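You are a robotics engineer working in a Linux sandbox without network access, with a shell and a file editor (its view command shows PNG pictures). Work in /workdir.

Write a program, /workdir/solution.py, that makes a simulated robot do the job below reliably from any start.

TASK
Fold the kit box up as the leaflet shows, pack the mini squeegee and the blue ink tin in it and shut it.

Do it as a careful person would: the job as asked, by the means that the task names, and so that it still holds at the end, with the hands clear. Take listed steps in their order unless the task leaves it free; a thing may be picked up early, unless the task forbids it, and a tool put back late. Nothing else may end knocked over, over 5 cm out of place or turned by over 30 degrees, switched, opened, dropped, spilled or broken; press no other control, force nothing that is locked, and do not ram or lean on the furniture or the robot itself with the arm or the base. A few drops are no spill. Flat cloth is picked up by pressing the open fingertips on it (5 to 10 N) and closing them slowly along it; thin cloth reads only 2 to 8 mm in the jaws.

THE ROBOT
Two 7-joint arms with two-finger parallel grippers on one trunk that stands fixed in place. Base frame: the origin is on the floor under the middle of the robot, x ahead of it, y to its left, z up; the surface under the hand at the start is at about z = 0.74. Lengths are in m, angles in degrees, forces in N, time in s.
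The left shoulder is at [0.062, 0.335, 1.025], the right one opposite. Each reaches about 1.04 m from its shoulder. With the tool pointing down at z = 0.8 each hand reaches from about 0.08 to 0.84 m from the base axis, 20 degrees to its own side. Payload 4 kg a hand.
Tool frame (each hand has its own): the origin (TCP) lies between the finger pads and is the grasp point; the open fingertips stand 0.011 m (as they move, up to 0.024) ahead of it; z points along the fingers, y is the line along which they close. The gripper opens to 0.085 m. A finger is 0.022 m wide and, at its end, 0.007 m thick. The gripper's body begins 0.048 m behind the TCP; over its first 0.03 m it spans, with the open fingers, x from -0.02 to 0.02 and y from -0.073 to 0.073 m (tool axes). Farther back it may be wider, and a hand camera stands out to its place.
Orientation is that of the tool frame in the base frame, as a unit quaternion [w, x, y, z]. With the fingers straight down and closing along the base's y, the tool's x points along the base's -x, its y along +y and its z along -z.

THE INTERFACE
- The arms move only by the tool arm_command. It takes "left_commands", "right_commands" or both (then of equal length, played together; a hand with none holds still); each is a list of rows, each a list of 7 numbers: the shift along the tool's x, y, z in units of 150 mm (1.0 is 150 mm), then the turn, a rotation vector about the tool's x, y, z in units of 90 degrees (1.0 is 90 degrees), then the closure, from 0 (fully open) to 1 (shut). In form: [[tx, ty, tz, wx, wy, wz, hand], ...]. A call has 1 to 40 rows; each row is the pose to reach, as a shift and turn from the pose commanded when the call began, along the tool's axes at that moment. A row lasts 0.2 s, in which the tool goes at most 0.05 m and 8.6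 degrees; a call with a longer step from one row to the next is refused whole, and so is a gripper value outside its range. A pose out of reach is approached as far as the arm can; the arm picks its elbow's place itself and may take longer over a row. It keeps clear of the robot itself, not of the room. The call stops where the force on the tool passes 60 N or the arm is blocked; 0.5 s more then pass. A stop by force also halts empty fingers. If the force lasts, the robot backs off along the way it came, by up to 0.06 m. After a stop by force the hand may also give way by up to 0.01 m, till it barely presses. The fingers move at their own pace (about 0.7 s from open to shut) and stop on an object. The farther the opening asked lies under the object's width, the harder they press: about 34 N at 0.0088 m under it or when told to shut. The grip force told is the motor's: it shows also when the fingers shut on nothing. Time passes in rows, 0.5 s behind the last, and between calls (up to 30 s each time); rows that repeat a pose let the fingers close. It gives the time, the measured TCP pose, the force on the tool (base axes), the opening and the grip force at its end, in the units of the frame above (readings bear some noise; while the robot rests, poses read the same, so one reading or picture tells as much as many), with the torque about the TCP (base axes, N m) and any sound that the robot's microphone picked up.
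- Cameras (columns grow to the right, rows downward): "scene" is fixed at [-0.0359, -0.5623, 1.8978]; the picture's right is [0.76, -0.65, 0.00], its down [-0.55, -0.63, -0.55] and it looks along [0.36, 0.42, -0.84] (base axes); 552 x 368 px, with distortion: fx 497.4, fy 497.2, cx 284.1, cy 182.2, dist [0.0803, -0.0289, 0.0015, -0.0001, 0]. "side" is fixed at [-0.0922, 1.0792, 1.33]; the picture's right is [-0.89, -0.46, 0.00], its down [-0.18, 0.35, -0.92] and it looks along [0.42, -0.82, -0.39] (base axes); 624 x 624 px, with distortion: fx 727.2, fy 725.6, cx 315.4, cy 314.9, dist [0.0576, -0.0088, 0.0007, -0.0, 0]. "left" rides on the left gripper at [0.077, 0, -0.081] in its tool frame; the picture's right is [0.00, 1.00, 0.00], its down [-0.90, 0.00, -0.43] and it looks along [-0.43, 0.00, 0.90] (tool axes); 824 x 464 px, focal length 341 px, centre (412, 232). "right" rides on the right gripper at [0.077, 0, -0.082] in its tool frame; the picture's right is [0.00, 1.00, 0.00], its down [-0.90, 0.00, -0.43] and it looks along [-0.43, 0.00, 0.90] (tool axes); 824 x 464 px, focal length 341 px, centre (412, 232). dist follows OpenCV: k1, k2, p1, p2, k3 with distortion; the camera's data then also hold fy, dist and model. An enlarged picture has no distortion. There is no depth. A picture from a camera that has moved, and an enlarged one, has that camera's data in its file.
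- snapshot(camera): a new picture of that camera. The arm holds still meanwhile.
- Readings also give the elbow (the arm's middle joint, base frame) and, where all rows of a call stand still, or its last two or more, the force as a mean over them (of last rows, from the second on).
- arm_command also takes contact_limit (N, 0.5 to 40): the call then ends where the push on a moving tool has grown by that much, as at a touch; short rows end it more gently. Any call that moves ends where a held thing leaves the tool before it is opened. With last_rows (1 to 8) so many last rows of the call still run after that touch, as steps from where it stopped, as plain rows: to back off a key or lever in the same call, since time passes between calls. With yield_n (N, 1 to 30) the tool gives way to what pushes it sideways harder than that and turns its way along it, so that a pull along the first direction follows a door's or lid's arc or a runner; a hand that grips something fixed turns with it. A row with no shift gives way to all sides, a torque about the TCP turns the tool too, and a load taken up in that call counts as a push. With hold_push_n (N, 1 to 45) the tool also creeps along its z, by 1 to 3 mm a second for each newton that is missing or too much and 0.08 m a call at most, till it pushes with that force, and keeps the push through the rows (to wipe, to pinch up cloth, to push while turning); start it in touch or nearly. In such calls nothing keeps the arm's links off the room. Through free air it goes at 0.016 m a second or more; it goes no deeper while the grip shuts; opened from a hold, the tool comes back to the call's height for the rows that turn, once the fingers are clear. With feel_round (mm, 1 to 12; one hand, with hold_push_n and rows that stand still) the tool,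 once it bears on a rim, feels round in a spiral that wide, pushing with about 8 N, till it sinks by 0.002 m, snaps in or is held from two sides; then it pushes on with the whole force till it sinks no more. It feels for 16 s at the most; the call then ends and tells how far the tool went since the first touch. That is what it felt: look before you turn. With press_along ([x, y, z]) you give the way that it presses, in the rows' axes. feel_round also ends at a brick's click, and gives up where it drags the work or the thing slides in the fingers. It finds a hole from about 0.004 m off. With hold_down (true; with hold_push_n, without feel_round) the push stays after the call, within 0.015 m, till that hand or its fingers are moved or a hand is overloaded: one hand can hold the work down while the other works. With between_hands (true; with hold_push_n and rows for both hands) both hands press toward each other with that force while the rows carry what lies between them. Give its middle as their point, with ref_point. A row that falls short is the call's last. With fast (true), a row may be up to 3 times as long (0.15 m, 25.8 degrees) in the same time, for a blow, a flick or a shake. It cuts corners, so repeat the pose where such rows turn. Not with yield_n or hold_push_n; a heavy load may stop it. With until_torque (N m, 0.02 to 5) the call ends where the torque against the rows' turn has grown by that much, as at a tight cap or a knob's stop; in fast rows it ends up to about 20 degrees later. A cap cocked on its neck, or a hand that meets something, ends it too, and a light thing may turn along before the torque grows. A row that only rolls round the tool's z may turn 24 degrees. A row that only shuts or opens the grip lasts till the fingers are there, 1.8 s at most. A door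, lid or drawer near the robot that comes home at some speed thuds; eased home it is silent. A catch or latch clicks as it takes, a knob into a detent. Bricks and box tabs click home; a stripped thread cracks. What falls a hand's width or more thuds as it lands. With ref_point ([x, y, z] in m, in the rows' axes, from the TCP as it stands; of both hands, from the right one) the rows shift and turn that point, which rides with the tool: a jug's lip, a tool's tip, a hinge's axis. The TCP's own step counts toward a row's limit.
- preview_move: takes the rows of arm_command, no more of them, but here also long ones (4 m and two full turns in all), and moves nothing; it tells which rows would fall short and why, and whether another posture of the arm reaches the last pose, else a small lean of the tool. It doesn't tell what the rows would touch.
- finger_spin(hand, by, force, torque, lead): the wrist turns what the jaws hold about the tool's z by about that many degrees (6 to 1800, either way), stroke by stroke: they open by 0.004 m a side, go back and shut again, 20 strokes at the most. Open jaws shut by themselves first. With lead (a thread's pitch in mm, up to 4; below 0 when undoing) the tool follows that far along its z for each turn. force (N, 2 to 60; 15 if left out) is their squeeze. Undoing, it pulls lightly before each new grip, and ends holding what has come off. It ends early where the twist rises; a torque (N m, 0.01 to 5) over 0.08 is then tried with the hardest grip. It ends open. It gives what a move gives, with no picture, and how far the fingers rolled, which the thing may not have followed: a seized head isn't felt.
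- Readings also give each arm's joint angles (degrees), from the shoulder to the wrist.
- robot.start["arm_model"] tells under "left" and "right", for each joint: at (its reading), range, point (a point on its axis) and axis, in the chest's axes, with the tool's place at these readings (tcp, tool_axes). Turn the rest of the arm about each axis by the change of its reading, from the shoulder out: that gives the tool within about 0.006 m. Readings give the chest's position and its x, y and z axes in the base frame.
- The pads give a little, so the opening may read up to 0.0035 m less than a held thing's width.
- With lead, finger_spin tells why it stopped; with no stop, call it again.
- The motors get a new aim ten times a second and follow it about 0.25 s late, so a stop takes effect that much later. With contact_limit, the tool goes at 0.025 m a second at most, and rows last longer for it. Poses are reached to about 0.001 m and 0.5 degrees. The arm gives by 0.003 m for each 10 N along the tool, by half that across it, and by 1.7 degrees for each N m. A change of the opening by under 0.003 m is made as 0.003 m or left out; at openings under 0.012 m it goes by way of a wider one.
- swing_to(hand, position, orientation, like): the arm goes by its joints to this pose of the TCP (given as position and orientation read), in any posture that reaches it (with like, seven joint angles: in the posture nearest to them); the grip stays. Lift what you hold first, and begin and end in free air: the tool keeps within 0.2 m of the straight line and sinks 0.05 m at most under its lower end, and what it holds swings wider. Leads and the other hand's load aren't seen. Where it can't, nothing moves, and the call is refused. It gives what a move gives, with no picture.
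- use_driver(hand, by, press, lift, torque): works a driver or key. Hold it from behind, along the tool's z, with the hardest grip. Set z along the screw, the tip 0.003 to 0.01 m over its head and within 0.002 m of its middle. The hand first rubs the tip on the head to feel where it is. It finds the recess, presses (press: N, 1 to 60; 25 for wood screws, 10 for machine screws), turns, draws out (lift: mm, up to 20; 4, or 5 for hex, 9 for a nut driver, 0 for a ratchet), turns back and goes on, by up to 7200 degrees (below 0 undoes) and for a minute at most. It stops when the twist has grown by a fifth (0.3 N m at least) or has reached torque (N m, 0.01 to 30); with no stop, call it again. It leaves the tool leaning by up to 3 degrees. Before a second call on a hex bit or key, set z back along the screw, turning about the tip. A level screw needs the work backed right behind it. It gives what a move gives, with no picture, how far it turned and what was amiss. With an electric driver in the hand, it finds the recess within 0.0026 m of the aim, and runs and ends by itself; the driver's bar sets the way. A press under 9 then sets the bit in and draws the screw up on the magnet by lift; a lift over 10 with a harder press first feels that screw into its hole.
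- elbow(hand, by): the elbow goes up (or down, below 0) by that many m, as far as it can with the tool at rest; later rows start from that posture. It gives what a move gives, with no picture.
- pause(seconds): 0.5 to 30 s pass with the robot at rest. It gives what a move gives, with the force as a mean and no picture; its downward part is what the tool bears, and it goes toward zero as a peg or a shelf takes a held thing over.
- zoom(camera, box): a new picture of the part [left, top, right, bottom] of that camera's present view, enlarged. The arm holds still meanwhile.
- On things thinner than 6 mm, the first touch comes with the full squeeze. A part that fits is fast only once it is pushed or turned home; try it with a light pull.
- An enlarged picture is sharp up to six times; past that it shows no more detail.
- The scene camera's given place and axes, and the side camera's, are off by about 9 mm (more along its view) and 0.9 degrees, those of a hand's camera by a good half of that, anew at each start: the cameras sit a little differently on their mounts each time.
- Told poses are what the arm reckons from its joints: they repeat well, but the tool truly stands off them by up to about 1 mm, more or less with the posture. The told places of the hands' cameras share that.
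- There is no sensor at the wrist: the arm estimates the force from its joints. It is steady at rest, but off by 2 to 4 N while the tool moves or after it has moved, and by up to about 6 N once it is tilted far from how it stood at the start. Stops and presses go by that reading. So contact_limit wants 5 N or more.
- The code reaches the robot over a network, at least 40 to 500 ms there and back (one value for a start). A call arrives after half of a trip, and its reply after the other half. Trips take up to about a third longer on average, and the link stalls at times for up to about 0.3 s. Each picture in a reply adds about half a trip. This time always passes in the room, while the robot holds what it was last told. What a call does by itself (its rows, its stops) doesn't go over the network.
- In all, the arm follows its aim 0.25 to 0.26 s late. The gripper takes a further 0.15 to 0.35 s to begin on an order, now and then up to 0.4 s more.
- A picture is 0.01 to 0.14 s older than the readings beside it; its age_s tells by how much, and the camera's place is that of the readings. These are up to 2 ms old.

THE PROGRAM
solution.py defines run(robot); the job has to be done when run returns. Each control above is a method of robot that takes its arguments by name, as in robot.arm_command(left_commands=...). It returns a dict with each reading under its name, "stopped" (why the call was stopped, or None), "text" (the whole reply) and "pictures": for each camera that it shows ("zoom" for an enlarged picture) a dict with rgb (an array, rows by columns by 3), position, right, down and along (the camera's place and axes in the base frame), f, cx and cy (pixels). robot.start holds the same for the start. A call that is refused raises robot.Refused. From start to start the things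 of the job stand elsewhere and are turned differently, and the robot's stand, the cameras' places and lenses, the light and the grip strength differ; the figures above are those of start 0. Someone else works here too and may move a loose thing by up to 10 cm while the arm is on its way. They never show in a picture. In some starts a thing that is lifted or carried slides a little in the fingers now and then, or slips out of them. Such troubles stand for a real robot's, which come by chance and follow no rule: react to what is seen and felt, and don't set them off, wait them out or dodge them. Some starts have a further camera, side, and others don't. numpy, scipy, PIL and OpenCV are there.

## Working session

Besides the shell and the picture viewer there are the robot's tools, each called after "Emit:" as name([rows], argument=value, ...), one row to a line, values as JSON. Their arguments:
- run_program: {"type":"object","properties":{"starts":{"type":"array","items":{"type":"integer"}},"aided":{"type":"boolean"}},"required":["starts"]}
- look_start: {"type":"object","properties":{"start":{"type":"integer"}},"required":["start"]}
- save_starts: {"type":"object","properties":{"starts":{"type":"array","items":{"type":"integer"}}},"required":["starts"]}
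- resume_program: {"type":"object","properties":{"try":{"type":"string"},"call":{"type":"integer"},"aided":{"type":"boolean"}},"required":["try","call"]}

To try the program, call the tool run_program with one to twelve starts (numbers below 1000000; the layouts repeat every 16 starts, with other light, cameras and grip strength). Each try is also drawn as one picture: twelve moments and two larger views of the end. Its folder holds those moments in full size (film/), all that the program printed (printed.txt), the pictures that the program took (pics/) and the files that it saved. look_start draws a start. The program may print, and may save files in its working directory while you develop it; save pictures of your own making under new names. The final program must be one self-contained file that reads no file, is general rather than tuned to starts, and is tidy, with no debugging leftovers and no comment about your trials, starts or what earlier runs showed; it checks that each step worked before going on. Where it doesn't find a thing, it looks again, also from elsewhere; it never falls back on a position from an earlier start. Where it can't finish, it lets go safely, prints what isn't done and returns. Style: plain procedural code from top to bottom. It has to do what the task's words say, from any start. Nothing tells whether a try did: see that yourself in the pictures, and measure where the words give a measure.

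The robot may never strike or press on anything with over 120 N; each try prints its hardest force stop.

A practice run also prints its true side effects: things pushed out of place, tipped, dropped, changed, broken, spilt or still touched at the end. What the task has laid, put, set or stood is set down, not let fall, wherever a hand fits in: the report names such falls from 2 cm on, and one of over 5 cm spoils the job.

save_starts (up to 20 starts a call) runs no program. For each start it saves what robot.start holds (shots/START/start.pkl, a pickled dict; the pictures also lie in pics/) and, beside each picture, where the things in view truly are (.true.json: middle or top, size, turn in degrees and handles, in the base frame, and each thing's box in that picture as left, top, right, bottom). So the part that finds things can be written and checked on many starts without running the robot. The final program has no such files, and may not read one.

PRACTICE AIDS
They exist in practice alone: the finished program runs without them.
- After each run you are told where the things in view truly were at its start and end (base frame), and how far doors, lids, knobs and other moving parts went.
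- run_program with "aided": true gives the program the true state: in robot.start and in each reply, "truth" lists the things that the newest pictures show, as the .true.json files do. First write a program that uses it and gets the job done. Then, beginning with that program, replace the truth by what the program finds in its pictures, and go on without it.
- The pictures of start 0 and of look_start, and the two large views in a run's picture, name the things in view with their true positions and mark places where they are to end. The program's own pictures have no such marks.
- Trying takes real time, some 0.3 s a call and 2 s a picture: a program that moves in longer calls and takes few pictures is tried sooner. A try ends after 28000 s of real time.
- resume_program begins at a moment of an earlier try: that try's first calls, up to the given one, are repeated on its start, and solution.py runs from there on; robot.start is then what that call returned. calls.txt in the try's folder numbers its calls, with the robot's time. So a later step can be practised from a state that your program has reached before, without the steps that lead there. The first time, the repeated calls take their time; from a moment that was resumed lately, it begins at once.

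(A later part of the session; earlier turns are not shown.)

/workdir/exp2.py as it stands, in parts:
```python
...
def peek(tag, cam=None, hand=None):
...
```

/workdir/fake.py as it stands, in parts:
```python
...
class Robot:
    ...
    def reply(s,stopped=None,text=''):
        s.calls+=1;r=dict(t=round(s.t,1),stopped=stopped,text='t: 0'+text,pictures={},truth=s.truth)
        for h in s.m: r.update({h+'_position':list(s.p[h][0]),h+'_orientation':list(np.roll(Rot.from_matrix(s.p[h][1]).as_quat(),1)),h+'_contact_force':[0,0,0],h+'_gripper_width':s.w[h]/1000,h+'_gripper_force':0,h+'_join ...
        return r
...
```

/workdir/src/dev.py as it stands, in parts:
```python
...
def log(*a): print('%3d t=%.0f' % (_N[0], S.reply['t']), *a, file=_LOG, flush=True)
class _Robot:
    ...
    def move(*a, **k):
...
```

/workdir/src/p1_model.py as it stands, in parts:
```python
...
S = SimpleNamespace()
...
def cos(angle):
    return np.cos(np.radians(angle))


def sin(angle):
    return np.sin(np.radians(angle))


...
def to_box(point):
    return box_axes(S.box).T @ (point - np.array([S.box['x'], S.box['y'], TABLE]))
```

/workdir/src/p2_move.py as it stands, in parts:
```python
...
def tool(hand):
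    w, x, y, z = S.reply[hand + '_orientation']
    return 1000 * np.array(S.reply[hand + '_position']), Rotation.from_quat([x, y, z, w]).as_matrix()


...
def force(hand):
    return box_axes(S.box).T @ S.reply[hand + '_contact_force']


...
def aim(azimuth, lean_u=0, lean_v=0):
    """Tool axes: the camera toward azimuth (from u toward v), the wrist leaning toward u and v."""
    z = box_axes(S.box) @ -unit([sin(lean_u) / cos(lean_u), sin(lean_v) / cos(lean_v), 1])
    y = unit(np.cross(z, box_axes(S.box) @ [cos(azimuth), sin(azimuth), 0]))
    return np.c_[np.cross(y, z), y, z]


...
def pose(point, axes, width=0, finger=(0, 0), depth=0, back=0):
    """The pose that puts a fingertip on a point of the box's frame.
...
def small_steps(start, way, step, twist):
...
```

```bash
cd /workdir && d=runs/066_start47; grep -v "sight\|STEP" $d/log.txt | cut -c1-215 | sed 's/(the readings.*//'
```

```text
 13 t=26 survey (606.8 121.5 19.9) err -0.1 -0.2 0.1
 13 t=26 edge 324.0 work 499.0 mirror 1 {'left': array([-1.7, -2.9, 16.2,  0.1,  0.3, -0. ]), 'right': array([ 2.6,  4.3,  6.8,  0. ,  0.2, -0.1])}
 42 t=71 slide_blank  98/0 (606.3 121.3 19.9) err -0.5 -0.5 0.1
 57 t=94 slide_blank  119/0 (545.6 32.2 8.4) err 0.7 0.4 0.2
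 59 t=97 slide_blank  98/0 (544.5 31.7 8.3) err -0.4 -0.2 0.0
 70 t=113 slide_blank  103/0 (521.4 10.0 4.2) err 0.4 -0.5 0.1
 72 t=115 slide_blank  96/0 (520.3 10.4 4.0) err -0.6 -0.1 -0.0
 82 t=130 slide_blank  103/0 (510.6 3.9 2.2) err -0.1 0.1 0.2
 85 t=134 hold         104/0 (510.5 3.8 2.2) err -0.2 -0.0 0.1
 89 t=140 hold         104/0 (510.6 4.0 2.2) err -0.3 -0.1 0.1
100 t=179 raise_sides  120/0 (512.3 5.3 1.7) err -0.6 -0.1 -0.0 s-=96/95 e--=-40/-41 e-+=-40/-41
104 t=184 hold         122/0 (511.8 4.7 1.6) err -0.8 0.1 -0.0
108 t=190 hold         120/0 (512.0 4.8 1.6) err -0.7 0.0 -0.1
120 t=230 raise_sides  131/0 (511.8 5.9 2.2) err -0.2 -0.3 0.1 s+=96/96 e+-=-42/-42 e++=-42/-42
122 t=234 >> sweep_ear:945 fold_ears:958 ['stopped in row 28 (right hand): the force on the tool passed its limit at 60 N 
132 t=282 fold_ears    129/0 (514.2 -10.1 -2.6) err -0.2 0.1 0.2 s-=89/89 e-+=84/83 s+=90/89 e++=85/71
140 t=301 hold         107/3 (515.4 -10.4 -2.7) err 1.0 -0.2 0.0
144 t=307 hold         108/3 (515.2 -10.6 -2.7) err 0.8 -0.3 0.1
154 t=357 fold_ears    117/0 (516.7 -11.6 -2.8) err 1.1 -0.1 -0.0 e--=86/87 e+-=85/87
173 t=399 raise_front  115/1 (518.5 -12.7 -2.6) err 1.9 -0.9 0.1 front=47/46 top=4/8 inner=19/17 e-+=90/83
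180 t=419 >> roll_inner_wall:1041 fold_front:1060 ['heard: click, click']
187 t=439 fold_front   98/0 (519.0 -13.7 -2.6) err 1.5 -1.5 0.1 front=93/90 top=90/86 inner=90/93 e--=83/90 s+=92/90 e+-=86/90
193 t=454 hold         111/0 (515.8 -10.6 -2.7) err 0.4 -0.3 0.1 s+=88/90
197 t=460 hold         101/0 (516.0 -10.0 -2.8) err 0.3 -0.1 0.1
207 t=494 raise_wings  99/1 (518.3 -8.0 -3.2) err -0.0 -0.2 0.0 e-+=87/83
217 t=526 raise_wings  104/0 (518.7 -7.4 -3.4) err 0.0 -0.3 -0.1 w-=97/96
221 t=531 hold         108/0 (516.6 -10.4 -3.3) err 0.6 -0.3 0.1
225 t=538 hold         100/0 (516.8 -9.2 -3.3) err 0.2 -0.1 0.0
235 t=570 raise_wings  102/0 (518.1 -8.2 -3.1) err 0.8 -0.0 0.3 w+=95/95 e++=82/71
239 t=576 hold         111/0 (516.9 -8.8 -3.1) err 0.3 0.0 0.3
243 t=583 hold         112/0 (517.2 -9.0 -3.1) err 0.4 -0.2 0.1 e-+=85/83
253 t=610 raise_flap   145/1 (517.6 -5.2 -3.4) err 0.1 3.0 0.0 flap=62/57 s-=93/90
258 t=618 look_into_box 113/0 (517.8 -9.5 -3.2) err 0.8 -0.7 0.0 front=90/90 s+=91/90
274 t=646 look_into_box 112/0 (517.4 -9.7 -3.3) err 0.4 -0.9 0.0
291 t=677 look_into_box 108/0 (517.5 -9.2 -3.1) err 0.5 -0.4 0.1
295 t=686 hold         118/0 (517.3 -8.4 -3.3) err 0.3 0.3 0.2 e++=78/71
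299 t=693 hold         121/0 (517.2 -8.5 -3.2) err -0.1 0.1 0.1 flap=59/?
325 t=774 inspect_lid  247/0 (517.1 -8.9 -2.6) err -0.3 -0.7 0.2 top=86/86 lid=41/40 s-=89/90 e++=71/71
328 t=782 hold         246/0 (517.0 -8.9 -2.6) err -0.4 -0.9 0.1 top=83/86 w-=101/96
332 t=788 hold         230/0 (516.9 -8.7 -2.6) err -0.5 -0.9 0.1
357 t=862 inspect_lid  244/0 (516.6 -8.2 -2.3) err -0.6 -0.8 0.1 top=78/86 lid=44/44 w-=105/96
360 t=869 hold         243/0 (516.5 -8.3 -2.3) err -0.5 -0.9 0.1
364 t=875 hold         228/0 (516.8 -7.7 -2.3) err -0.2 -0.3 0.1 top=73/86 w-=109/96
388 t=948 inspect_lid  259/0 (516.2 -8.8 -2.0) err -0.4 -1.2 0.2 s-=84/90
391 t=956 hold         258/0 (516.2 -8.8 -2.0) err -0.4 -1.2 0.2 top=70/86 w-=112/96
395 t=962 hold         241/0 (516.2 -8.6 -2.0) err -0.4 -1.2 0.2 e--=87/90
418 t=1033 inspect_lid  257/0 (517.2 -6.7 -1.2) err -0.3 -1.0 0.1 top=67/86 lid=47/47 w-=116/96
422 t=1047 END clicks 2
```

View /workdir/runs/066_start47/film.png

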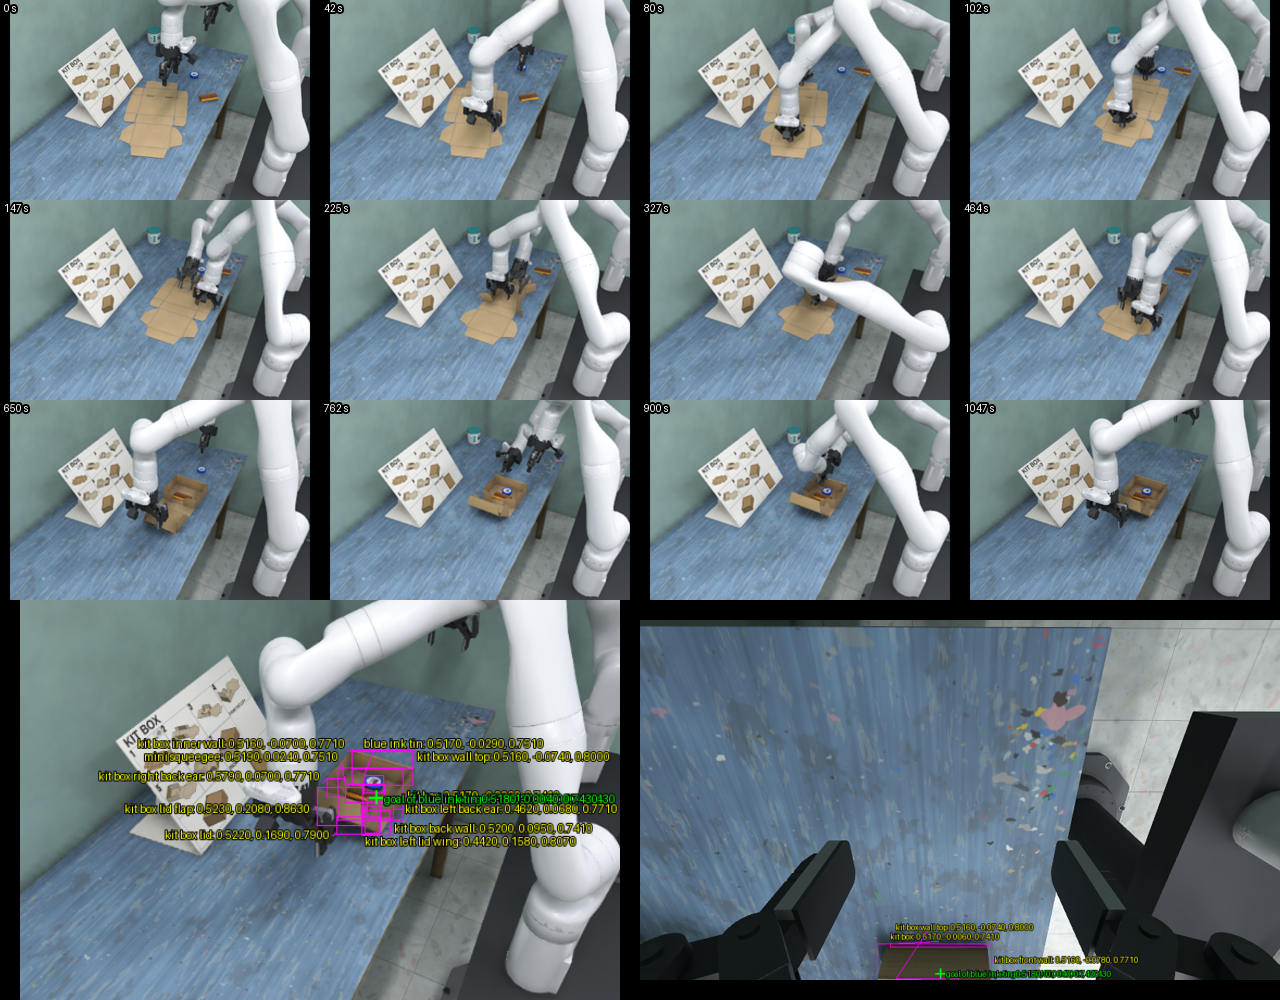

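```bash
cd /workdir && d=runs/066_start47; awk '$1>=107 && $1<=132' $d/moves.txt | cut -c1-200; echo; awk '$1>=107 && $1<=125' runs/064_start31/moves.txt | grep "sweep_ear\|press_down" | cut -c1-200; grep "^122" $d/log.txt
```

```text
107 189.8 press_down:322 hold:857 raise_sides:923 right [-21.2 -61.7  26.5] [-3.8 -7.2 40.6] 43.9 [-12  56 -32 106 -39  24 -58] 
109 192.7 travel:313 lift_edge:876 overbend:905 raise_ left [115.9  28.7  36.4] [ 0.   0.7 -0.4] 69.9 [  33   63   18   53  -19   70 -109] 
110 195.8 touch:260 lift_edge:877 overbend:905 raise_s left [118.   28.6  16.6] [-0.2  2.3  5.4] 70.9 [  33   64   18   54  -19   67 -109] 
111 197.5 lift_edge:879 overbend:905 raise_sides:925 left [109.   29.   19.1] [ 7.8  1.  -0.7] 71.2 [  34   63   17   57  -19   66 -108] 
112 199.5 lift_edge:882 overbend:905 raise_sides:925 left [102.7  29.7  42.7] [ 6.5  0.6 -1.9] 70.9 [  34   60   18   58  -18   67 -109] 
113 204.4 lift_edge:887 overbend:905 raise_sides:925 left [70.1 28.4 68.2] [ 3.7  0.6 -0.1] 70.5 [  37   55   18   66  -18   65 -109] 
114 207.4 overbend:910 raise_sides:925 left [17.1 28.  45.6] [ 3.4  1.4 10.6] 71.6 [  41   51   18   80  -19   54 -110] 
115 208.7 overbend:915 raise_sides:925 left [16.8 28.1 40.7] [ 5.6  2.2 13. ] 72.4 [  41   51   18   81  -19   53 -110] 
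116 210.6 overbend:915 raise_sides:925 left [14.6 28.2 31.7] [ 6.   1.9 11.4] 72.0 [  41   52   17   81  -19   52 -109] 
118 227.7 overbend:917 raise_sides:925 left [78.7 28.8 69.1] [-0.7  1.1 -1.1] 69.9 [  36   56   18   63  -18   67 -109] 
119 230.2 travel:313 raise_sides:926 left [ -1.1 169.2 140.2] [ 0.2 -1.5 -0.8] 84.8 [ 33  33  21  96 -14  54 -98] 
121 233.5 travel:313 sweep_ear:944 fold_ears:958 left [142.9  66.4  41.8] [-0.7 -0.7 -2.2] 0.0 [  26   65   17   47  -21   76 -104] 
122 239.8 sweep_ear:945 fold_ears:958 left [47.5 57.5 43.9] [-0.  -0.6 -2.7] 0.0 [ 35  44  13  99 -28  25 -93] stopped in row 28 (right hand): the force on the t
123 241.5 press_down:322 sweep_ear:945 fold_ears:958 right [-21.9 -70.   25.8] [-4.3 -6.7 39.5] 44.5 [-11  56 -29 104 -38  27 -60] 
124 242.8 sweep_ear:945 fold_ears:958 left [45.  40.3 32.6] [ 0.4  1.1 -0.9] 0.0 [ 36  46  13  98 -29  24 -94] 
126 256.9 sweep_ear:947 fold_ears:958 left [ 49.4 103.  123.4] [-1.4  0.4 -0.4] 0.0 [ 26  43  15  79 -23  64 -96] 
127 259.4 travel:313 sweep_ear:944 fold_ears:958 left [-142.5   69.1   40.1] [-0.1  1.  -0.1] 0.0 [  55   34   16  123  -19   17 -116] 
128 265.7 sweep_ear:945 fold_ears:958 left [-42.4  39.6  32.2] [ 0.5  1.2 -0.4] 0.0 [  25   48   -2   90  -17   48 -108] 
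130 279.8 sweep_ear:947 fold_ears:958 left [-49.6 102.3 122.6] [-0.7 -0.7  0. ] 0.0 [  30   27    5  110  -13   33 -107] 
131 281.5 travel:313 fold_ears:959 left [ -0.5 170.8 139.4] [-0.9 -0.7  0.3] 84.8 [  25   32    9   97   -6   52 -106] 

107 224.9 press_down:316 hold:851 raise_sides:917 right [-21.6 -62.2  27.1] [-6.1 -8.  41.2] 36.0 [ -7  54 -24 108 -54  27 -45] 
121 272.9 travel:307 sweep_ear:938 fold_ears:952 left [142.7  67.3  40.3] [-0.4  4.2 -0.9] 0.0 [  24   65   10   47  -14   75 -107] 
122 279.4 sweep_ear:939 fold_ears:952 left [44.5 39.  32.5] [-1.4  0.3  1.2] 0.0 [  33   45    8   98  -20   23 -102] 
124 294.1 sweep_ear:941 fold_ears:952 left [ 49.1 101.4 123. ] [-0.5  2.5 -2.3] 0.0 [  22   43    6   78  -16   62 -102] 
125 296.8 travel:307 sweep_ear:938 fold_ears:952 left [-142.8   69.6   41.1] [-0.4  2.5  0.8] 0.0 [  51   34   11  123  -10   17 -125] 
122 t=234 >> sweep_ear:945 fold_ears:958 ['stopped in row 28 (right hand): the force on the tool passed its limit at 60 N (the readings are from after the stop); the commanded pose is now the m']
```

```bash
cd /workdir && cat > tmp/e10.py <<'E'
_WATCH=(('ear',1,1),('side',1),'back'); _FOCUS=(20,20,60,190)
def go():
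    S.pressing = {S.front: 40}; S.load = None; hand = S.rear; s = t = 1
    S.box.update(x=511.8, y=5.9, yaw=2.2)
    def at(angle, height=10, gap=0):
        normal, along = np.array([s * cos(angle), t * sin(angle)]), np.array([-s * sin(angle), t * cos(angle)])
        half = max(abs(normal) @ [12.5, 7.5], abs(normal) @ [6.5, 11])
        point = np.array([87 * s, 68.3 * t]) + 48 * along + (half + 1.5 + gap) * normal
        lean = (12 * s * np.clip(1.5 * cos(angle), -1, 1), t * np.interp(angle, [-20, 90], [3, 10]))
        return pose((*point, height), aim(90 * t, *lean))
    A = np.linspace(-66, 150, 21)
    log([len(small_steps(S.aim[hand], [at(a) for a in A[:k + 1]], 10, 8)) for k in range(21)])
    for part in (A[:8], A[8:11], A[11:13], A[13:15], A[15:17], A[17:19], A[19:]):
        move({hand: [at(a) for a in part]}, 10)
        peek(str(round(part[-1])), 'scene', hand); log('   L', to_box(tool(hand)[0]), 'R', to_box(tool(S.front)[0]), force(S.front), S.reply['left_elbow'], S.reply['right_elbow'])
E
python3 exp2.py 66 47 121 tmp/e10.py
```

```text
066_start47 121
```

Emit:
resume_program(try="066_start47", call=121, aided=true)

```text
start 47: the program ran to its end; ended at 247 s after 14 calls; force stops 0; side effects: kit is still touched; kit right back ear is still touched; picture: runs/067_start47/film.png
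truly, at the start (base frame, m): kit box middle [0.607, 0.122, 0.741], turned 20.0 degrees; mini squeegee middle [0.403, -0.041, 0.748], turned 41.0 degrees; kit box inside top [0.606, 0.123, 0.743], turned 20.0 degrees; blue ink tin middle [0.539, -0.19, 0.748], turned -159.0 degrees; kit box left lid wing middle [0.442, 0.274, 0.741], turned to 0.0 degrees (shut 90.0, open 0.0); kit box left back ear middle [0.465, 0.174, 0.741], turned to 0.0 degrees (shut 90.0, open 0.0); kit box lid middle [0.54, 0.306, 0.741], turned to 0.0 degrees (shut 90.0, open 0.0); kit box back wall middle [0.573, 0.216, 0.741], turned to -0.0 degrees (shut 90.0, open 0.0); kit box lid flap middle [0.51, 0.392, 0.741], turned to -0.0 degrees (shut 90.0, open 0.0); kit box left side middle [0.498, 0.082, 0.741], turned to -0.0 degrees (shut 90.0, open 0.0); kit box right lid wing middle [0.637, 0.345, 0.741], turned to 0.0 degrees (shut 90.0, open 0.0); kit box right back ear middle [0.683, 0.253, 0.741], turned to 0.0 degrees (shut 90.0, open 0.0); kit box left front ear middle [0.531, -0.009, 0.741], turned to -0.0 degrees (shut 90.0, open 0.0); kit box right side middle [0.716, 0.161, 0.741], turned to -0.0 degrees (shut 90.0, open 0.0); kit box inner wall middle [0.663, -0.034, 0.741], turned to -0.0 degrees (shut 90.0, open 0.0); kit box front wall middle [0.641, 0.027, 0.741], turned to -0.0 degrees (shut 90.0, open 0.0)
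truly, at the end (base frame, m): kit box middle [0.512, 0.006, 0.741], turned 2.0 degrees; mini squeegee middle [0.41, -0.299, 0.748], turned 6.0 degrees; kit box inside top [0.512, 0.008, 0.743], turned 2.0 degrees; blue ink tin middle [0.521, -0.255, 0.748], turned -169.0 degrees; kit box right back ear middle [0.582, 0.053, 0.771], turned to 145.1 degrees (shut 90.0, open 0.0); kit box front wall middle [0.516, -0.094, 0.742], turned to 0.5 degrees (shut 90.0, open 0.0); kit box right side middle [0.6, 0.01, 0.771], turned to 86.8 degrees (shut 90.0, open 0.0); kit box wall top middle [0.517, -0.127, 0.742], turned to -0.1 degrees (shut 90.0, open 0.0); kit box back wall middle [0.509, 0.107, 0.741], turned to 0.0 degrees (shut 90.0, open 0.0); kit box left front ear middle [0.412, -0.088, 0.772], turned to -40.9 degrees (shut 90.0, open 0.0); kit box left side middle [0.428, 0.003, 0.771], turned to 94.9 degrees (shut 90.0, open 0.0); kit box inner wall middle [0.518, -0.159, 0.742], turned to 0.1 degrees (shut 90.0, open 0.0); kit box right front ear middle [0.623, -0.08, 0.769], turned to -42.5 degrees (shut 90.0, open 0.0); kit box left back ear middle [0.406, 0.093, 0.772], turned to -40.8 degrees (shut 90.0, open 0.0); kit box lid middle [0.505, 0.203, 0.742], turned to -0.0 degrees (shut 90.0, open 0.0); kit box right lid wing middle [0.609, 0.21, 0.742], turned to 0.2 degrees (shut 90.0, open 0.0)
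truly, parts that move: kit box left lid wing turns from 90 (shut) to 0 (open) degrees: 0 at the start, 0 to 0.2 on the way, 0.2 at the end; kit box left back ear turns from 90 (shut) to 0 (open) degrees: 0 at the start, -72.3 to 0 on the way, -40.8 at the end; kit box lid turns from 90 (shut) to 0 (open) degrees: 0 at the start, -0.1 to 0.1 on the way, -0 at the end; kit box back wall turns from 90 (shut) to 0 (open) degrees: -0 at the start, -0.1 to 0.1 on the way, 0 at the end; kit box lid flap turns from 90 (shut) to 0 (open) degrees: -0 at the start, -0 to 0.3 on the way, 0.3 at the end; kit box left side turns from 90 (shut) to 0 (open) degrees: -0 at the start, -0 to 159.2 on the way, 94.9 at the end; kit box right lid wing turns from 90 (shut) to 0 (open) degrees: 0 at the start, 0 to 0.2 on the way, 0.2 at the end; kit box right back ear turns from 90 (shut) to 0 (open) degrees: 0 at the start, -74.7 to 145.1 on the way, 145.1 at the end
The box is folded, packed and shut.
```

```bash
cd /workdir && cut -c1-200 runs/067_start47/log.txt
```

```text
121 t=234 [2, 3, 4, 5, 6, 8, 10, 11, 12, 13, 14, 16, 18, 20, 22, 23, 24, 25, 26, 27, 28]
123 t=236 10         e++=3 s+=96 back=0 w=0.0/32N [ 0.7  0.3 -1.8] clicks 0 box [0.2 0.1 1. ] 2.0
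123 t=236    L [ 98.9 120.3  33.1] R [-21.9 -61.7  26.5] [-3.  -5.  40.1] [0.4, 0.1968, 1.234] [0.4012, -0.4073, 1.259]
125 t=238 42         e++=37 s+=93 back=0 w=0.0/32N [-1.5  0.8 -0.5] clicks 0 box [0.2 0.1 1. ] 2.0
125 t=238    L [ 71.  117.7  33.3] R [-21.9 -61.6  26.5] [-3.2 -5.1 40.3] [0.3871, 0.1999, 1.256] [0.4012, -0.4073, 1.259]
127 t=240 64         e++=62 s+=92 back=0 w=0.0/32N [ 0.1  0.8 -1.4] clicks 0 box [0.2 0.1 1. ] 2.0
127 t=240    L [ 53.3 105.9  32.8] R [-21.8 -61.6  26.5] [-3.1 -4.9 40. ] [0.3659, 0.1979, 1.2811] [0.4012, -0.4073, 1.259]
129 t=242 85         e++=84 s+=92 back=0 w=0.0/32N [-0.3  1.  -2.3] clicks 0 box [0.2 0.1 1. ] 2.0
129 t=242    L [40.6 89.3 33.4] R [-21.8 -61.6  26.5] [-3.1 -5.  40.3] [0.342, 0.1919, 1.3048] [0.4012, -0.4073, 1.259]
131 t=243 107        e++=106 s+=91 back=0 w=0.0/32N [ 0.2  1.4 -0.8] clicks 0 box [0.2 0.1 1. ] 2.0
131 t=243    L [34.6 71.6 32.7] R [-21.8 -61.5  26.5] [-3.1 -4.7 40.1] [0.3201, 0.1798, 1.3189] [0.4012, -0.4073, 1.259]
133 t=245 128        e++=126 s+=90 back=0 w=0.0/32N [-0.3  0.6 -0.2] clicks 0 box [0.2 0.1 1. ] 2.0
133 t=245    L [35.6 54.7 32.3] R [-21.8 -61.5  26.5] [-2.9 -4.7 40. ] [0.3059, 0.1661, 1.3241] [0.4012, -0.4073, 1.259]
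135 t=247 150        e++=145 s+=87 back=0 w=0.0/32N [-1.2  0.8 -0.9] clicks 0 box [0.2 0.1 1. ] 2.0
135 t=247    L [43.7 38.5 33.1] R [-21.7 -61.5  26.5] [-2.9 -4.5 40. ] [0.3032, 0.1531, 1.3191] [0.4012, -0.4073, 1.259]
135 t=247 END clicks 0
```

```bash
cd /workdir && for d in runs/055_* runs/063_* runs/064_* runs/066_*; do echo "${d#runs/} $(grep 'fold_ears ' $d/log.txt | grep -v '>>\|STEP' | grep -o '([-0-9. ]*)\|e[-+][-+]=[0-9/?]*' | tr '\n' ' ') | prev $(grep -B2 'STEP 2' $d/log.txt | grep raise_sides | tail -1 | grep -o '([-0-9. ]*)')"; done | cut -c1-170
```

```text
055_start1 (436.6 6.7 0.1) e-+=86/87 e++=85/89 (437.0 7.9 0.3) e--=85/86 e+-=85/88  | prev (435.9 7.7 0.1)
055_start12 (479.9 5.8 -3.2) e-+=85/91 e++=85/86 (480.8 4.4 -3.5) e--=85/88 e+-=86/87  | prev (474.4 9.1 -0.0)
055_start15 (511.2 7.5 2.0) e-+=86/89 e++=86/85 (512.9 6.5 1.7) e--=85/87 e+-=85/88  | prev (510.3 6.6 2.0)
055_start3 (426.4 6.6 -4.8) e-+=85/91 e++=86/88 (426.7 5.5 -4.9) e--=86/87 e+-=86/87  | prev (421.0 9.1 -2.2)
055_start4 (479.9 11.5 -0.9) e-+=85/91 e++=86/85 (481.5 10.0 -1.4) e--=86/87 e+-=86/88  | prev (474.8 14.5 2.0)
055_start6 (451.9 1.6 -0.9) e-+=86/87 e++=86/86 (452.3 2.4 -0.8) e--=85/88 e+-=86/86  | prev (451.9 3.1 -1.0)
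063_start16 (484.6 3.1 3.0) e-+=85/86 e++=86/87 (486.6 1.4 2.7) e--=86/88 e+-=86/86  | prev (484.0 2.1 3.0)
063_start17 (434.7 4.9 0.3) e-+=86/86 e++=85/88 (435.2 5.7 0.6) e--=85/88 e+-=85/87  | prev (433.8 5.4 0.2)
063_start18 (468.5 10.8 0.4) e-+=86/88 e++=85/87 (469.7 9.9 0.1) e--=86/87 e+-=85/88  | prev (467.6 9.9 0.4)
063_start21 (463.2 10.2 1.9) e-+=86/87 e++=85/88 (464.5 9.2 1.5) e--=86/88 e+-=86/87  | prev (462.4 9.6 1.9)
063_start23 (473.0 6.2 -3.1) e-+=85/90 e++=86/86 (473.8 4.9 -3.5) e--=85/86 e+-=86/87  | prev (468.7 7.3 -1.2)
063_start24 (468.4 18.0 -2.1) e-+=85/89 e++=86/86 (469.2 17.0 -2.3) e--=85/88 e+-=86/87  | prev (467.1 16.9 -2.1)
063_start25 (443.4 10.2 -3.3) e-+=85/90 e++=86/89 (445.0 8.6 -3.4) e--=85/87 e+-=86/88  | prev (439.5 12.8 -0.6)
063_start29 (475.8 1.0 -5.3) e-+=85/91 e++=86/87 (477.4 -0.2 -5.6) e--=85/86 e+-=85/88  | prev (470.1 5.4 -1.7)
064_start19 (421.4 12.5 -2.7) e-+=86/88 e++=86/87 (421.7 10.7 -2.9) e--=86/86 e+-=86/87  | prev (420.2 11.1 -2.6)
064_start20 (478.0 16.2 2.3) e-+=84/88 e++=86/86 (480.4 14.1 1.9) e--=86/88 e+-=85/88  | prev (477.7 14.9 2.4)
064_start22 (444.1 1.1 -1.3) e-+=86/87 e++=86/86 (446.5 3.0 -0.7) e--=86/87 e+-=85/88  | prev (443.5 1.9 -1.4)
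064_start26 (504.1 11.0 0.7) e-+=86/88 e++=86/86 (505.5 10.4 0.4) e--=85/88 e+-=86/87  | prev (503.3 10.7 0.7)
064_start27 (474.0 7.0 -4.0) e-+=85/91 e++=86/86 (475.2 6.1 -4.4) e--=86/88 e+-=86/88  | prev (468.7 9.4 -1.2)
064_start28 (472.2 14.4 -0.9) e-+=86/88 e++=86/87 (474.6 12.4 -1.3) e--=86/87 e+-=85/88  | prev (472.4 12.9 -0.9)
064_start30 (438.9 12.4 0.6) e-+=85/88 e++=86/86 (440.5 11.0 0.3) e--=86/88 e+-=85/86  | prev (438.8 11.4 0.6)
064_start31 (509.9 4.1 1.6) e-+=86/88 e++=85/86 (511.5 2.4 1.4) e--=86/88 e+-=85/87  | prev (509.2 3.4 1.6)
066_start33 (434.9 6.5 0.5) e-+=85/87 e++=86/88 (435.9 8.2 0.7) e--=86/86 e+-=85/88  | prev (434.4 7.5 0.5)
066_start35 (421.6 10.1 -2.9) e-+=85/87 e++=85/88 (422.2 8.1 -3.1) e--=86/87 e+-=85/87  | prev (420.6 9.3 -2.8)
066_start38 (447.0 2.1 -1.7) e-+=87/86 e++=86/85 (447.6 4.2 -1.3) e--=85/87 e+-=85/88  | prev (447.1 2.7 -1.8)
066_start42 (503.2 11.5 0.8) e-+=86/87 e+-= e++=85/88 (504.2 9.4 0.6) e--=85/86 e+-=86/87  | prev (502.6 10.6 0.9)
066_start46 (438.3 18.1 1.2) e-+=86/88 e++=86/87 (439.6 16.6 1.0) e--=86/86 e+-=85/87  | prev (438.3 16.9 1.3)
066_start47 (514.2 -10.1 -2.6) e-+=84/83 e++=85/71 (516.7 -11.6 -2.8) e--=86/87 e+-=85/87  | prev (511.8 5.9 2.2)
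```

```bash
cd /workdir && for d in 063_start29 064_start27 063_start23 063_start16 064_start28; do echo "== $d"; grep "sweep_ear\|press_down\|fold_ears" runs/$d/moves.txt | awk '/press_down/{p=$0} /sweep_ear/{if(!n++) print p; if (n<=6) print; next} {if(n==6 && m++<3 && /right/) print}' | cut -c1-160 | sed 's/fold_ears:[0-9]*//; s/travel:[0-9]*//' | grep -v "travel\|142\.\|143\."; done
```

```text
== 063_start29
78 175.7 press_down:316 hold:851 raise_sides:917 right [-21.3 -61.6  25.7] [-6.  -7.  39.8] 44.0 [-19  59 -44 117 -28   8 -70] 
93 230.1 sweep_ear:939  left [43.4 38.4 33. ] [ 0.4  2.9 -0.9] 0.0 [ 38  43  11 104 -30  21 -91] 
95 244.8 sweep_ear:941  left [ 48.8 101.2 123. ] [ 1.2 -0.4 -0.6] 0.0 [ 28  40  15  85 -22  62 -94] 
96 247.6  sweep_ear:938  left [-144.4   67.9   42.8] [ 1.1  1.1 -0.4] 0.0 [  55   32   14  128  -19   15 -114] 
97 254.2 sweep_ear:939  left [-45.2  38.7  32.9] [ 2.3  0.7 -0.4] 0.0 [  24   46   -6   97  -14   45 -107] 
99 269.1 sweep_ear:941  left [-49.1 101.  123.6] [ 0.8  0.3 -3.4] 0.0 [  28   24    1  115  -11   32 -106] 
102 273.8   right [-24.7 -60.2  38.2] [-3.1 -1.4 -2.6] 41.6 [-18  57 -44 118 -29   9 -71] stopped in row 1 (right hand): the held thing l
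103 275.0   right [-24.  -59.8  55.5] [-2.  -0.3 -3.2] 41.6 [-19  54 -44 117 -29  11 -72] 
== 064_start27
118 192.5 press_down:316 hold:851 raise_sides:917 right [-21.9 -61.5  26.1] [ -2.2 -10.5  39.4] 44.5 [-14  56 -37 118 -62  12 -37] 
133 241.6 sweep_ear:939  left [43.9 38.5 33.1] [-2.1 -0.1  1.1] 0.0 [ 41  43  16 105 -39  23 -83] 
135 255.6 sweep_ear:941  left [ 50.2 100.8 124. ] [ 0.1 -3.4 -0.6] 0.0 [ 32  41  23  85 -28  64 -90] 
137 264.2 sweep_ear:939  left [-44.3  38.2  33.8] [ 1.8 -3.1  1.1] 0.0 [  30   45    4   97  -23   47 -100] 
139 278.2 sweep_ear:941  left [-48.4 100.6 125. ] [-0.6 -3.2  2. ] 0.0 [  34   24    9  116  -17   33 -100] 
142 281.4   right [-24.3 -62.4  36.5] [-0.5 -2.5 -6. ] 42.0 [-12  53 -35 118 -62  14 -40] stopped in row 1 (right hand): the held thing l
143 282.2   right [-25.4 -61.8  57. ] [-0.3 -1.8 -6.8] 42.0 [-12  50 -34 118 -61  17 -42] 
== 063_start23
111 205.9 press_down:316 hold:851 raise_sides:917 right [-22.2 -61.4  25.7] [ -0.5 -10.4  40.4] 44.4 [ -9  53 -29 118 -74  18 -27] 
125 250.8  sweep_ear:938  left [141.8  69.2  40.1] [-0.5 -1.9  0.5] 0.0 [  23   60    3   58   -8   69 -107] 
126 257.1 sweep_ear:939  left [42.4 38.2 32.7] [-1.5 -0.7  1.4] 0.0 [  31   43    1  104  -12   19 -107] 
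128 271.4 sweep_ear:941  left [ 48.6 101.7 123.3] [-0.5 -1.5 -0.8] 0.0 [  18   40   -2   85  -10   59 -104] 
129 274.0  sweep_ear:938  left [-144.5   68.2   43.1] [ 0.  -1.5  0.4] 0.0 [  48   31    4  128    2   14 -135] 
130 280.4 sweep_ear:939  left [-45.2  39.   33.4] [1.4 0.2 0.3] 0.0 [  15   48  -21   97    1   44 -121] 
132 294.6 sweep_ear:941  left [-49.6 101.4 124. ] [ 0.  -0.3  0.3] 0.0 [  14   26  -17  115    5   31 -122] 
135 298.3   right [-25.1 -62.2  38.2] [ 0.6 -2.4  0.2] 41.2 [ -7  50 -26 118 -72  20 -32] stopped in row 1 (right hand): the held thing l
136 299.6   right [-25.3 -63.2  55.6] [ 1.  -2.4  1.4] 41.6 [ -7  47 -26 118 -70  23 -34] 
== 063_start16
103 171.8 press_down:316 hold:851 raise_sides:917 right [-21.6 -61.9  25.7] [-2.7 -4.7 38.5] 45.4 [-18  60 -42 110 -20  17 -73] 
118 221.7 sweep_ear:939  left [45.2 37.1 33. ] [ 0.1 -1.7  1.9] 0.0 [ 43  44  18 103 -38  23 -89] 
120 235.7 sweep_ear:941  left [ 50.2 100.1 124. ] [ 0.2 -0.1 -1. ] 0.0 [ 33  41  23  85 -28  62 -94] 
122 244.2 sweep_ear:939  left [-43.8  38.   32.8] [ 1.7 -0.1 -0.2] 0.0 [  30   46    3   96  -23   46 -105] 
124 258.2 sweep_ear:941  left [-48.6 100.2 123. ] [0.9 0.3 0. ] 0.0 [  38   25   12  114  -18   32 -105] 
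127 261.4   right [-23.6 -63.5  35.7] [ 0.6 -1.  -2.9] 42.2 [-18  58 -42 111 -21  17 -74] stopped in row 1 (right hand): the held thing l
128 262.4   right [-23.2 -63.4  55.7] [-0.1  1.5 -1.5] 42.2 [-19  55 -42 111 -21  20 -75] 
== 064_start28
95 178.3 press_down:316 hold:851 raise_sides:917 right [-21.6 -61.7  25.4] [-1.9 -4.6 39.6] 44.5 [-17  59 -43 116 -36   8 -62] 
110 227.9 sweep_ear:939  left [42.8 38.2 32.3] [0.2 0.1 1.6] 0.0 [ 38  43  12 105 -33  21 -88] 
112 242.1 sweep_ear:941  left [ 49.1 101.5 122.1] [ 1.3  1.7 -0.3] 0.0 [ 29  40  17  86 -24  61 -92] 
114 251.7 sweep_ear:939  left [-45.6  39.3  32. ] [4.1 3.  4.2] 0.0 [  25   46   -4   97  -16   45 -106] 
116 265.8 sweep_ear:941  left [-50.4 102.2 122.2] [ 0.7  0.7 -0.7] 0.0 [  28   24    3  116  -13   31 -104] 
119 270.3   right [-22.7 -64.2  37.8] [-2.6  0.3  0. ] 42.0 [-16  56 -42 117 -38  10 -63] stopped in row 1 (right hand): the held thing l
120 271.2   right [-22.2 -64.1  55.4] [1.  0.6 0.9] 42.0 [-17  54 -42 117 -38  12 -64] 
```

```bash
cd /workdir && sed -e 's/s = t = 1/s, t = -1, 1/; s/x=511.8, y=5.9, yaw=2.2/x=470.1, y=5.4, yaw=-1.7/; s/(("ear",1,1)/X/' -e "s/(('ear',1,1),('side',1),'back')/(('ear',-1,1),('side',-1),'back')/" -e "s/for part in (.*):/for part in (A[:4], A[4:6], A[6:7], A[7:8], A[8:9], A[9:10], A[10:12], A[12:15], A[15:18], A[18:]):/" -e "s/, S.reply\['left_elbow'\], S.reply\['right_elbow'\]//" tmp/e10.py > tmp/e11.py && python3 exp2.py 63 29 96 tmp/e11.py
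```

```text
063_start29 96
```

Emit:
resume_program(try="063_start29", call=96, aided=true)

```text
start 29: the program ran to its end; ended at 272 s after 20 calls; force stops 0; side effects: kit is still touched; kit left back ear is still touched; picture: runs/068_start29/film.png
truly, at the start (base frame, m): kit box middle [0.462, 0.041, 0.741], turned -11.0 degrees; mini squeegee middle [0.402, -0.348, 0.748], turned -143.0 degrees; kit box inside top [0.463, 0.042, 0.743], turned -11.0 degrees; blue ink tin middle [0.47, -0.236, 0.748], turned 98.0 degrees; kit box inner wall middle [0.432, -0.121, 0.741], turned to -0.0 degrees (shut 90.0, open 0.0); kit box wall top middle [0.438, -0.09, 0.741], turned to -0.0 degrees (shut 90.0, open 0.0); kit box right front ear middle [0.558, -0.076, 0.741], turned to -0.0 degrees (shut 90.0, open 0.0); kit box front wall middle [0.444, -0.058, 0.741], turned to -0.0 degrees (shut 90.0, open 0.0); kit box back wall middle [0.481, 0.14, 0.741], turned to -0.0 degrees (shut 90.0, open 0.0); kit box left side middle [0.348, 0.062, 0.741], turned to -0.0 degrees (shut 90.0, open 0.0); kit box right side middle [0.576, 0.02, 0.741], turned to -0.0 degrees (shut 90.0, open 0.0); kit box left back ear middle [0.366, 0.158, 0.741], turned to 0.0 degrees (shut 90.0, open 0.0); kit box left front ear middle [0.331, -0.034, 0.741], turned to -0.0 degrees (shut 90.0, open 0.0); kit box right back ear middle [0.594, 0.116, 0.741], turned to 0.0 degrees (shut 90.0, open 0.0); kit box lid middle [0.498, 0.234, 0.741], turned to 0.0 degrees (shut 90.0, open 0.0); kit box left lid wing middle [0.397, 0.256, 0.741], turned to 0.0 degrees (shut 90.0, open 0.0)
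truly, at the end (base frame, m): kit box middle [0.469, 0.006, 0.741], turned -2.0 degrees; mini squeegee middle [0.402, -0.348, 0.748], turned -143.0 degrees; kit box inside top [0.469, 0.007, 0.743], turned -2.0 degrees; blue ink tin middle [0.484, -0.256, 0.748], turned 89.0 degrees; kit box left back ear middle [0.4, 0.051, 0.771], turned to 145.8 degrees (shut 90.0, open 0.0); kit box front wall middle [0.466, -0.095, 0.742], turned to 0.2 degrees (shut 90.0, open 0.0); kit box left side middle [0.382, 0.008, 0.771], turned to 88.5 degrees (shut 90.0, open 0.0); kit box wall top middle [0.465, -0.128, 0.742], turned to -0.1 degrees (shut 90.0, open 0.0); kit box back wall middle [0.472, 0.106, 0.741], turned to 0.0 degrees (shut 90.0, open 0.0); kit box left front ear middle [0.36, -0.081, 0.77], turned to -42.3 degrees (shut 90.0, open 0.0); kit box right back ear middle [0.528, 0.074, 0.77], turned to 87.0 degrees (shut 90.0, open 0.0); kit box inner wall middle [0.465, -0.159, 0.742], turned to 0.1 degrees (shut 90.0, open 0.0); kit box right side middle [0.555, 0.003, 0.771], turned to 90.4 degrees (shut 90.0, open 0.0); kit box right front ear middle [0.573, -0.087, 0.771], turned to -42.9 degrees (shut 90.0, open 0.0); kit box lid middle [0.475, 0.202, 0.742], turned to -0.0 degrees (shut 90.0, open 0.0); kit box left lid wing middle [0.371, 0.208, 0.742], turned to 0.2 degrees (shut 90.0, open 0.0)
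truly, parts that move: kit box inner wall turns from 90 (shut) to 0 (open) degrees: -0 at the start, -0 to 0.2 on the way, 0.1 at the end; kit box wall top turns from 90 (shut) to 0 (open) degrees: -0 at the start, -0.1 to -0 on the way, -0.1 at the end; kit box right front ear turns from 90 (shut) to 0 (open) degrees: -0 at the start, -75.5 to -0 on the way, -42.9 at the end; kit box front wall turns from 90 (shut) to 0 (open) degrees: -0 at the start, -0 to 0.2 on the way, 0.2 at the end; kit box back wall turns from 90 (shut) to 0 (open) degrees: -0 at the start, -0.1 to 0.1 on the way, 0 at the end; kit box left side turns from 90 (shut) to 0 (open) degrees: -0 at the start, -0 to 159.9 on the way, 88.5 at the end; kit box right side turns from 90 (shut) to 0 (open) degrees: -0 at the start, -0 to 160.1 on the way, 90.4 at the end; kit box left back ear turns from 90 (shut) to 0 (open) degrees: 0 at the start, -74.5 to 146 on the way, 145.8 at the end
The box is folded, packed and shut.
```

```bash
cd /workdir && cut -c1-150 runs/068_start29/log.txt | paste - - | cut -c1-260 | sed 's/clicks 0//; s/w=0.0\/[0-9]*N//' | tail -11; sed -n 1,3p runs/068_start29/log.txt | cut -c1-160
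```

```text
 96 t=248 [2, 3, 4, 5, 6, 8, 10, 11, 12, 13, 14, 16, 18, 20, 22, 23, 24, 25, 26, 27, 28]	 98 t=250 -34        e-+=-36 s-=95 back=0  [ 0.3 -2.4 -0.6]  box [-1.1 -0.4  1. ] -2.0
 98 t=250    L [-131.4  100.9   33.1] R [-22.5 -61.5  25.7] [-6.1 -4.  39.3]	100 t=252 -12        e-+=-16 s-=94 back=0  [-0.3 -0.2 -1.3]  box [-1.1 -0.4  1. ] -2.0
100 t=252    L [-116.6  114.    32.7] R [-22.5 -61.5  25.7] [-6.1 -4.1 39.3]	102 t=254 -1         e-+=-4 s-=94 back=0  [-0.6 -0.  -1.1]  box [-1.1 -0.4  1. ] -2.0
102 t=254    L [-106.8  117.9   32.5] R [-22.5 -61.5  25.7] [-6.4 -4.1 39.7]	104 t=256 10         e-+=5 s-=94 back=0  [-1.2 -0.  -1. ]  box [-1.1 -0.4  1. ] -2.0
104 t=256    L [-98.2 119.9  32.7] R [-22.5 -61.4  25.7] [-6.3 -4.  39.3]	106 t=258 20         e-+=15 s-=94 back=0  [-0.7  0.1 -1.9]  box [-1.1 -0.4  1. ] -2.0
106 t=258    L [-89.3 121.3  32.7] R [-22.5 -61.4  25.7] [-6.2 -4.  39.5]	108 t=260 31         e-+=26 s-=94 back=0  [-0.3  1.6 -0.5]  box [-1.1  0.6  1. ] -2.0
108 t=260    L [-80.5 120.9  32.3] R [-22.4 -61.4  25.8] [-6.1 -3.6 38.9]	110 t=263 53         e-+=50 s-=92 back=0  [-0.9  2.3 -0.2]  box [-1.1  0.6  1. ] -2.0
110 t=263    L [-61.3 112.1  32.5] R [-22.4 -61.4  25.7] [-6.  -3.9 39.2]	112 t=266 85         e-+=85 s-=92 back=0  [ 0.6  1.  -1.5]  box [-1.1  0.6  1. ] -2.0
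112 t=266    L [-40.   89.1  32.8] R [-22.4 -61.3  25.7] [-6.3 -3.6 39.2]	114 t=269 118        e-+=117 s-=90 back=0  [ 1.8  1.3 -0.3]  box [-1.1  0.6  1. ] -2.0
114 t=269    L [-34.9  62.8  31.9] R [-22.4 -61.3  25.7] [-6.  -3.8 39.5]	116 t=271 150        e-+=146 s-=88 back=0  [ 3.   1.1 -0.5]  box [-1.1  0.6  1. ] -2.0
116 t=271    L [-44.7  38.7  32.3] R [-22.4 -61.3  25.7] [-5.9 -3.5 39.2]	116 t=271 END 
 96 t=248 [2, 3, 4, 5, 6, 8, 10, 11, 12, 13, 14, 16, 18, 20, 22, 23, 24, 25, 26, 27, 28]
 98 t=250 -34        e-+=-36 s-=95 back=0 w=0.0/29N [ 0.3 -2.4 -0.6] clicks 0 box [-1.1 -0.4  1. ] -2.0
 98 t=250    L [-131.4  100.9   33.1] R [-22.5 -61.5  25.7] [-6.1 -4.  39.3]
```

```bash
cd /workdir && sed -e "s/for part in (.*):/for part in (A[:9], A[9:]):/; s/A = np.linspace(-66, 150, 21)/A = np.linspace(-67, 150, 21)/" tmp/e11.py > tmp/e12.py && python3 exp2.py 63 29 96 tmp/e12.py; grep -n "e-+" runs/063_start29/log.txt | head -3 | cut -c1-160; for d in 063_start29 063_start25 055_start12 055_start3 055_start4 063_start24 063_start21 063_start18 064_start30; do echo "$d $(grep 'sweep_ear' runs/$d/moves.txt | grep '\[-14[0-9]\.' | head -1 | cut -c40-150) $(grep -m1 'raise_sides .*e-+' runs/$d/log.txt | grep -o 's-=.*')"; done
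```

```text
063_start29 96
16: 71 t=162 raise_sides  117/0 (470.7 4.5 -2.1) err 1.1 0.2 -0.2 s-=97/96 e--=-42/-42 e-+=-42/-42
21:101 t=271 fold_ears    116/0 (475.8 1.0 -5.3) err 1.0 0.2 -0.1 s-=87/86 e-+=85/91 s+=91/90 e++=86/87
26:143 t=406 raise_front  113/0 (477.6 -0.8 -5.4) err 0.9 0.4 0.1 front=50/48 top=5/10 inner=18/16 e-+=94/91
063_start29 ears:952 left [-144.4   67.9   42.8] [ 1.1  1.1 -0.4] 0.0 [  55   32   14  128  -19   15 -114]  s-=97/96 e--=-42/-42 e-+=-42/-42
063_start25 _ears:952 left [-142.3   68.    42.8] [-0.6 -1.7  3. ] 0.0 [  59   30   14  132  -20   12 -118]  s-=96/95 e--=-42/-42 e-+=-42/-42
055_start12 _ears:952 left [-142.9   71.1   42.9] [ 0.8 -0.6 -0.2] 0.0 [  58   32   18  128  -28   16 -107]  s-=97/95 e--=-38/-42 e-+=-42/-42
055_start3 _ears:952 left [-142.6   69.1   41.9] [-0.  -1.4 -1.1] 0.0 [  61   30   13  135  -20   10 -118]  s-=96/95 e--=-41/-42 e-+=-42/-42
055_start4 _ears:952 left [-144.1   69.    42.9] [ 0.7  0.4 -1.8] 0.0 [  61   32   21  128  -31   17 -106]  s-=96/95 e--=-41/-42 e-+=-42/-42
063_start24 _ears:952 left [-143.7   69.4   43.1] [-1.3 -0.3 -0.3] 0.0 [  56   31   16  130  -26   14 -105]  s-=96/95 e--=-41/-41 e-+=-41/-41
063_start21 _ears:952 left [-143.    70.8   40.6] [ 0.6  0.6 -1.6] 0.0 [  59   32   16  129  -20   14 -119]  s-=95/95 e--=-41/-41 e-+=-42/-41
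063_start18 _ears:952 left [-143.9   71.5   42.6] [0.  0.7 0.2] 0.0 [  59   32   17  130  -23   13 -113]  s-=95/94 e--=-38/-38 e-+=-38/-38
064_start30 _ears:952 left [-144.5   71.4   42. ] [1.8 1.2 1.2] 0.0 [  68   31   24  133  -40   14 -100]  s-=96/95 e--=-41/-41 e-+=-41/-41
```

Emit:
resume_program(try="063_start29", call=96, aided=true)

```text
start 29: the program ran to its end; ended at 257 s after 4 calls; force stops 0; side effects: kit is still touched; kit left back ear is still touched; picture: runs/069_start29/film.png
truly, at the start (base frame, m): kit box middle [0.462, 0.041, 0.741], turned -11.0 degrees; mini squeegee middle [0.402, -0.348, 0.748], turned -143.0 degrees; kit box inside top [0.463, 0.042, 0.743], turned -11.0 degrees; blue ink tin middle [0.47, -0.236, 0.748], turned 98.0 degrees; kit box inner wall middle [0.432, -0.121, 0.741], turned to -0.0 degrees (shut 90.0, open 0.0); kit box wall top middle [0.438, -0.09, 0.741], turned to -0.0 degrees (shut 90.0, open 0.0); kit box right front ear middle [0.558, -0.076, 0.741], turned to -0.0 degrees (shut 90.0, open 0.0); kit box front wall middle [0.444, -0.058, 0.741], turned to -0.0 degrees (shut 90.0, open 0.0); kit box back wall middle [0.481, 0.14, 0.741], turned to -0.0 degrees (shut 90.0, open 0.0); kit box left side middle [0.348, 0.062, 0.741], turned to -0.0 degrees (shut 90.0, open 0.0); kit box right side middle [0.576, 0.02, 0.741], turned to -0.0 degrees (shut 90.0, open 0.0); kit box left back ear middle [0.366, 0.158, 0.741], turned to 0.0 degrees (shut 90.0, open 0.0); kit box left front ear middle [0.331, -0.034, 0.741], turned to -0.0 degrees (shut 90.0, open 0.0); kit box right back ear middle [0.594, 0.116, 0.741], turned to 0.0 degrees (shut 90.0, open 0.0); kit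 box lid middle [0.498, 0.234, 0.741], turned to 0.0 degrees (shut 90.0, open 0.0); kit box left lid wing middle [0.397, 0.256, 0.741], turned to 0.0 degrees (shut 90.0, open 0.0)
truly, at the end (base frame, m): kit box middle [0.469, 0.005, 0.741], turned -2.0 degrees; mini squeegee middle [0.402, -0.348, 0.748], turned -143.0 degrees; kit box inside top [0.469, 0.007, 0.743], turned -2.0 degrees; blue ink tin middle [0.484, -0.256, 0.748], turned 89.0 degrees; kit box left back ear middle [0.401, 0.051, 0.77], turned to 145.4 degrees (shut 90.0, open 0.0); kit box front wall middle [0.466, -0.095, 0.742], turned to 0.2 degrees (shut 90.0, open 0.0); kit box left side middle [0.383, 0.008, 0.771], turned to 90.4 degrees (shut 90.0, open 0.0); kit box wall top middle [0.465, -0.128, 0.742], turned to -0.1 degrees (shut 90.0, open 0.0); kit box back wall middle [0.472, 0.106, 0.741], turned to 0.0 degrees (shut 90.0, open 0.0); kit box left front ear middle [0.36, -0.082, 0.771], turned to -42.3 degrees (shut 90.0, open 0.0); kit box right back ear middle [0.528, 0.074, 0.77], turned to 87.0 degrees (shut 90.0, open 0.0); kit box inner wall middle [0.464, -0.16, 0.742], turned to 0.1 degrees (shut 90.0, open 0.0); kit box right side middle [0.555, 0.003, 0.771], turned to 90.4 degrees (shut 90.0, open 0.0); kit box right front ear middle [0.573, -0.087, 0.771], turned to -42.9 degrees (shut 90.0, open 0.0); kit box lid middle [0.475, 0.202, 0.742], turned to -0.0 degrees (shut 90.0, open 0.0); kit box left lid wing middle [0.371, 0.208, 0.742], turned to 0.2 degrees (shut 90.0, open 0.0)
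truly, parts that move: kit box inner wall turns from 90 (shut) to 0 (open) degrees: -0 at the start, -0 to 0.1 on the way, 0.1 at the end; kit box wall top turns from 90 (shut) to 0 (open) degrees: -0 at the start, -0.1 to -0 on the way, -0.1 at the end; kit box right front ear turns from 90 (shut) to 0 (open) degrees: -0 at the start, -42.9 to -0 on the way, -42.9 at the end; kit box front wall turns from 90 (shut) to 0 (open) degrees: -0 at the start, -0 to 0.2 on the way, 0.2 at the end; kit box back wall turns from 90 (shut) to 0 (open) degrees: -0 at the start, -0 to -0 on the way, 0 at the end; kit box left side turns from 90 (shut) to 0 (open) degrees: -0 at the start, -0 to 95.4 on the way, 90.4 at the end; kit box right side turns from 90 (shut) to 0 (open) degrees: -0 at the start, -0 to 90.4 on the way, 90.4 at the end; kit box left back ear turns from 90 (shut) to 0 (open) degrees: 0 at the start, -42.3 to 145.8 on the way, 145.4 at the end
The box is folded, packed and shut.
```

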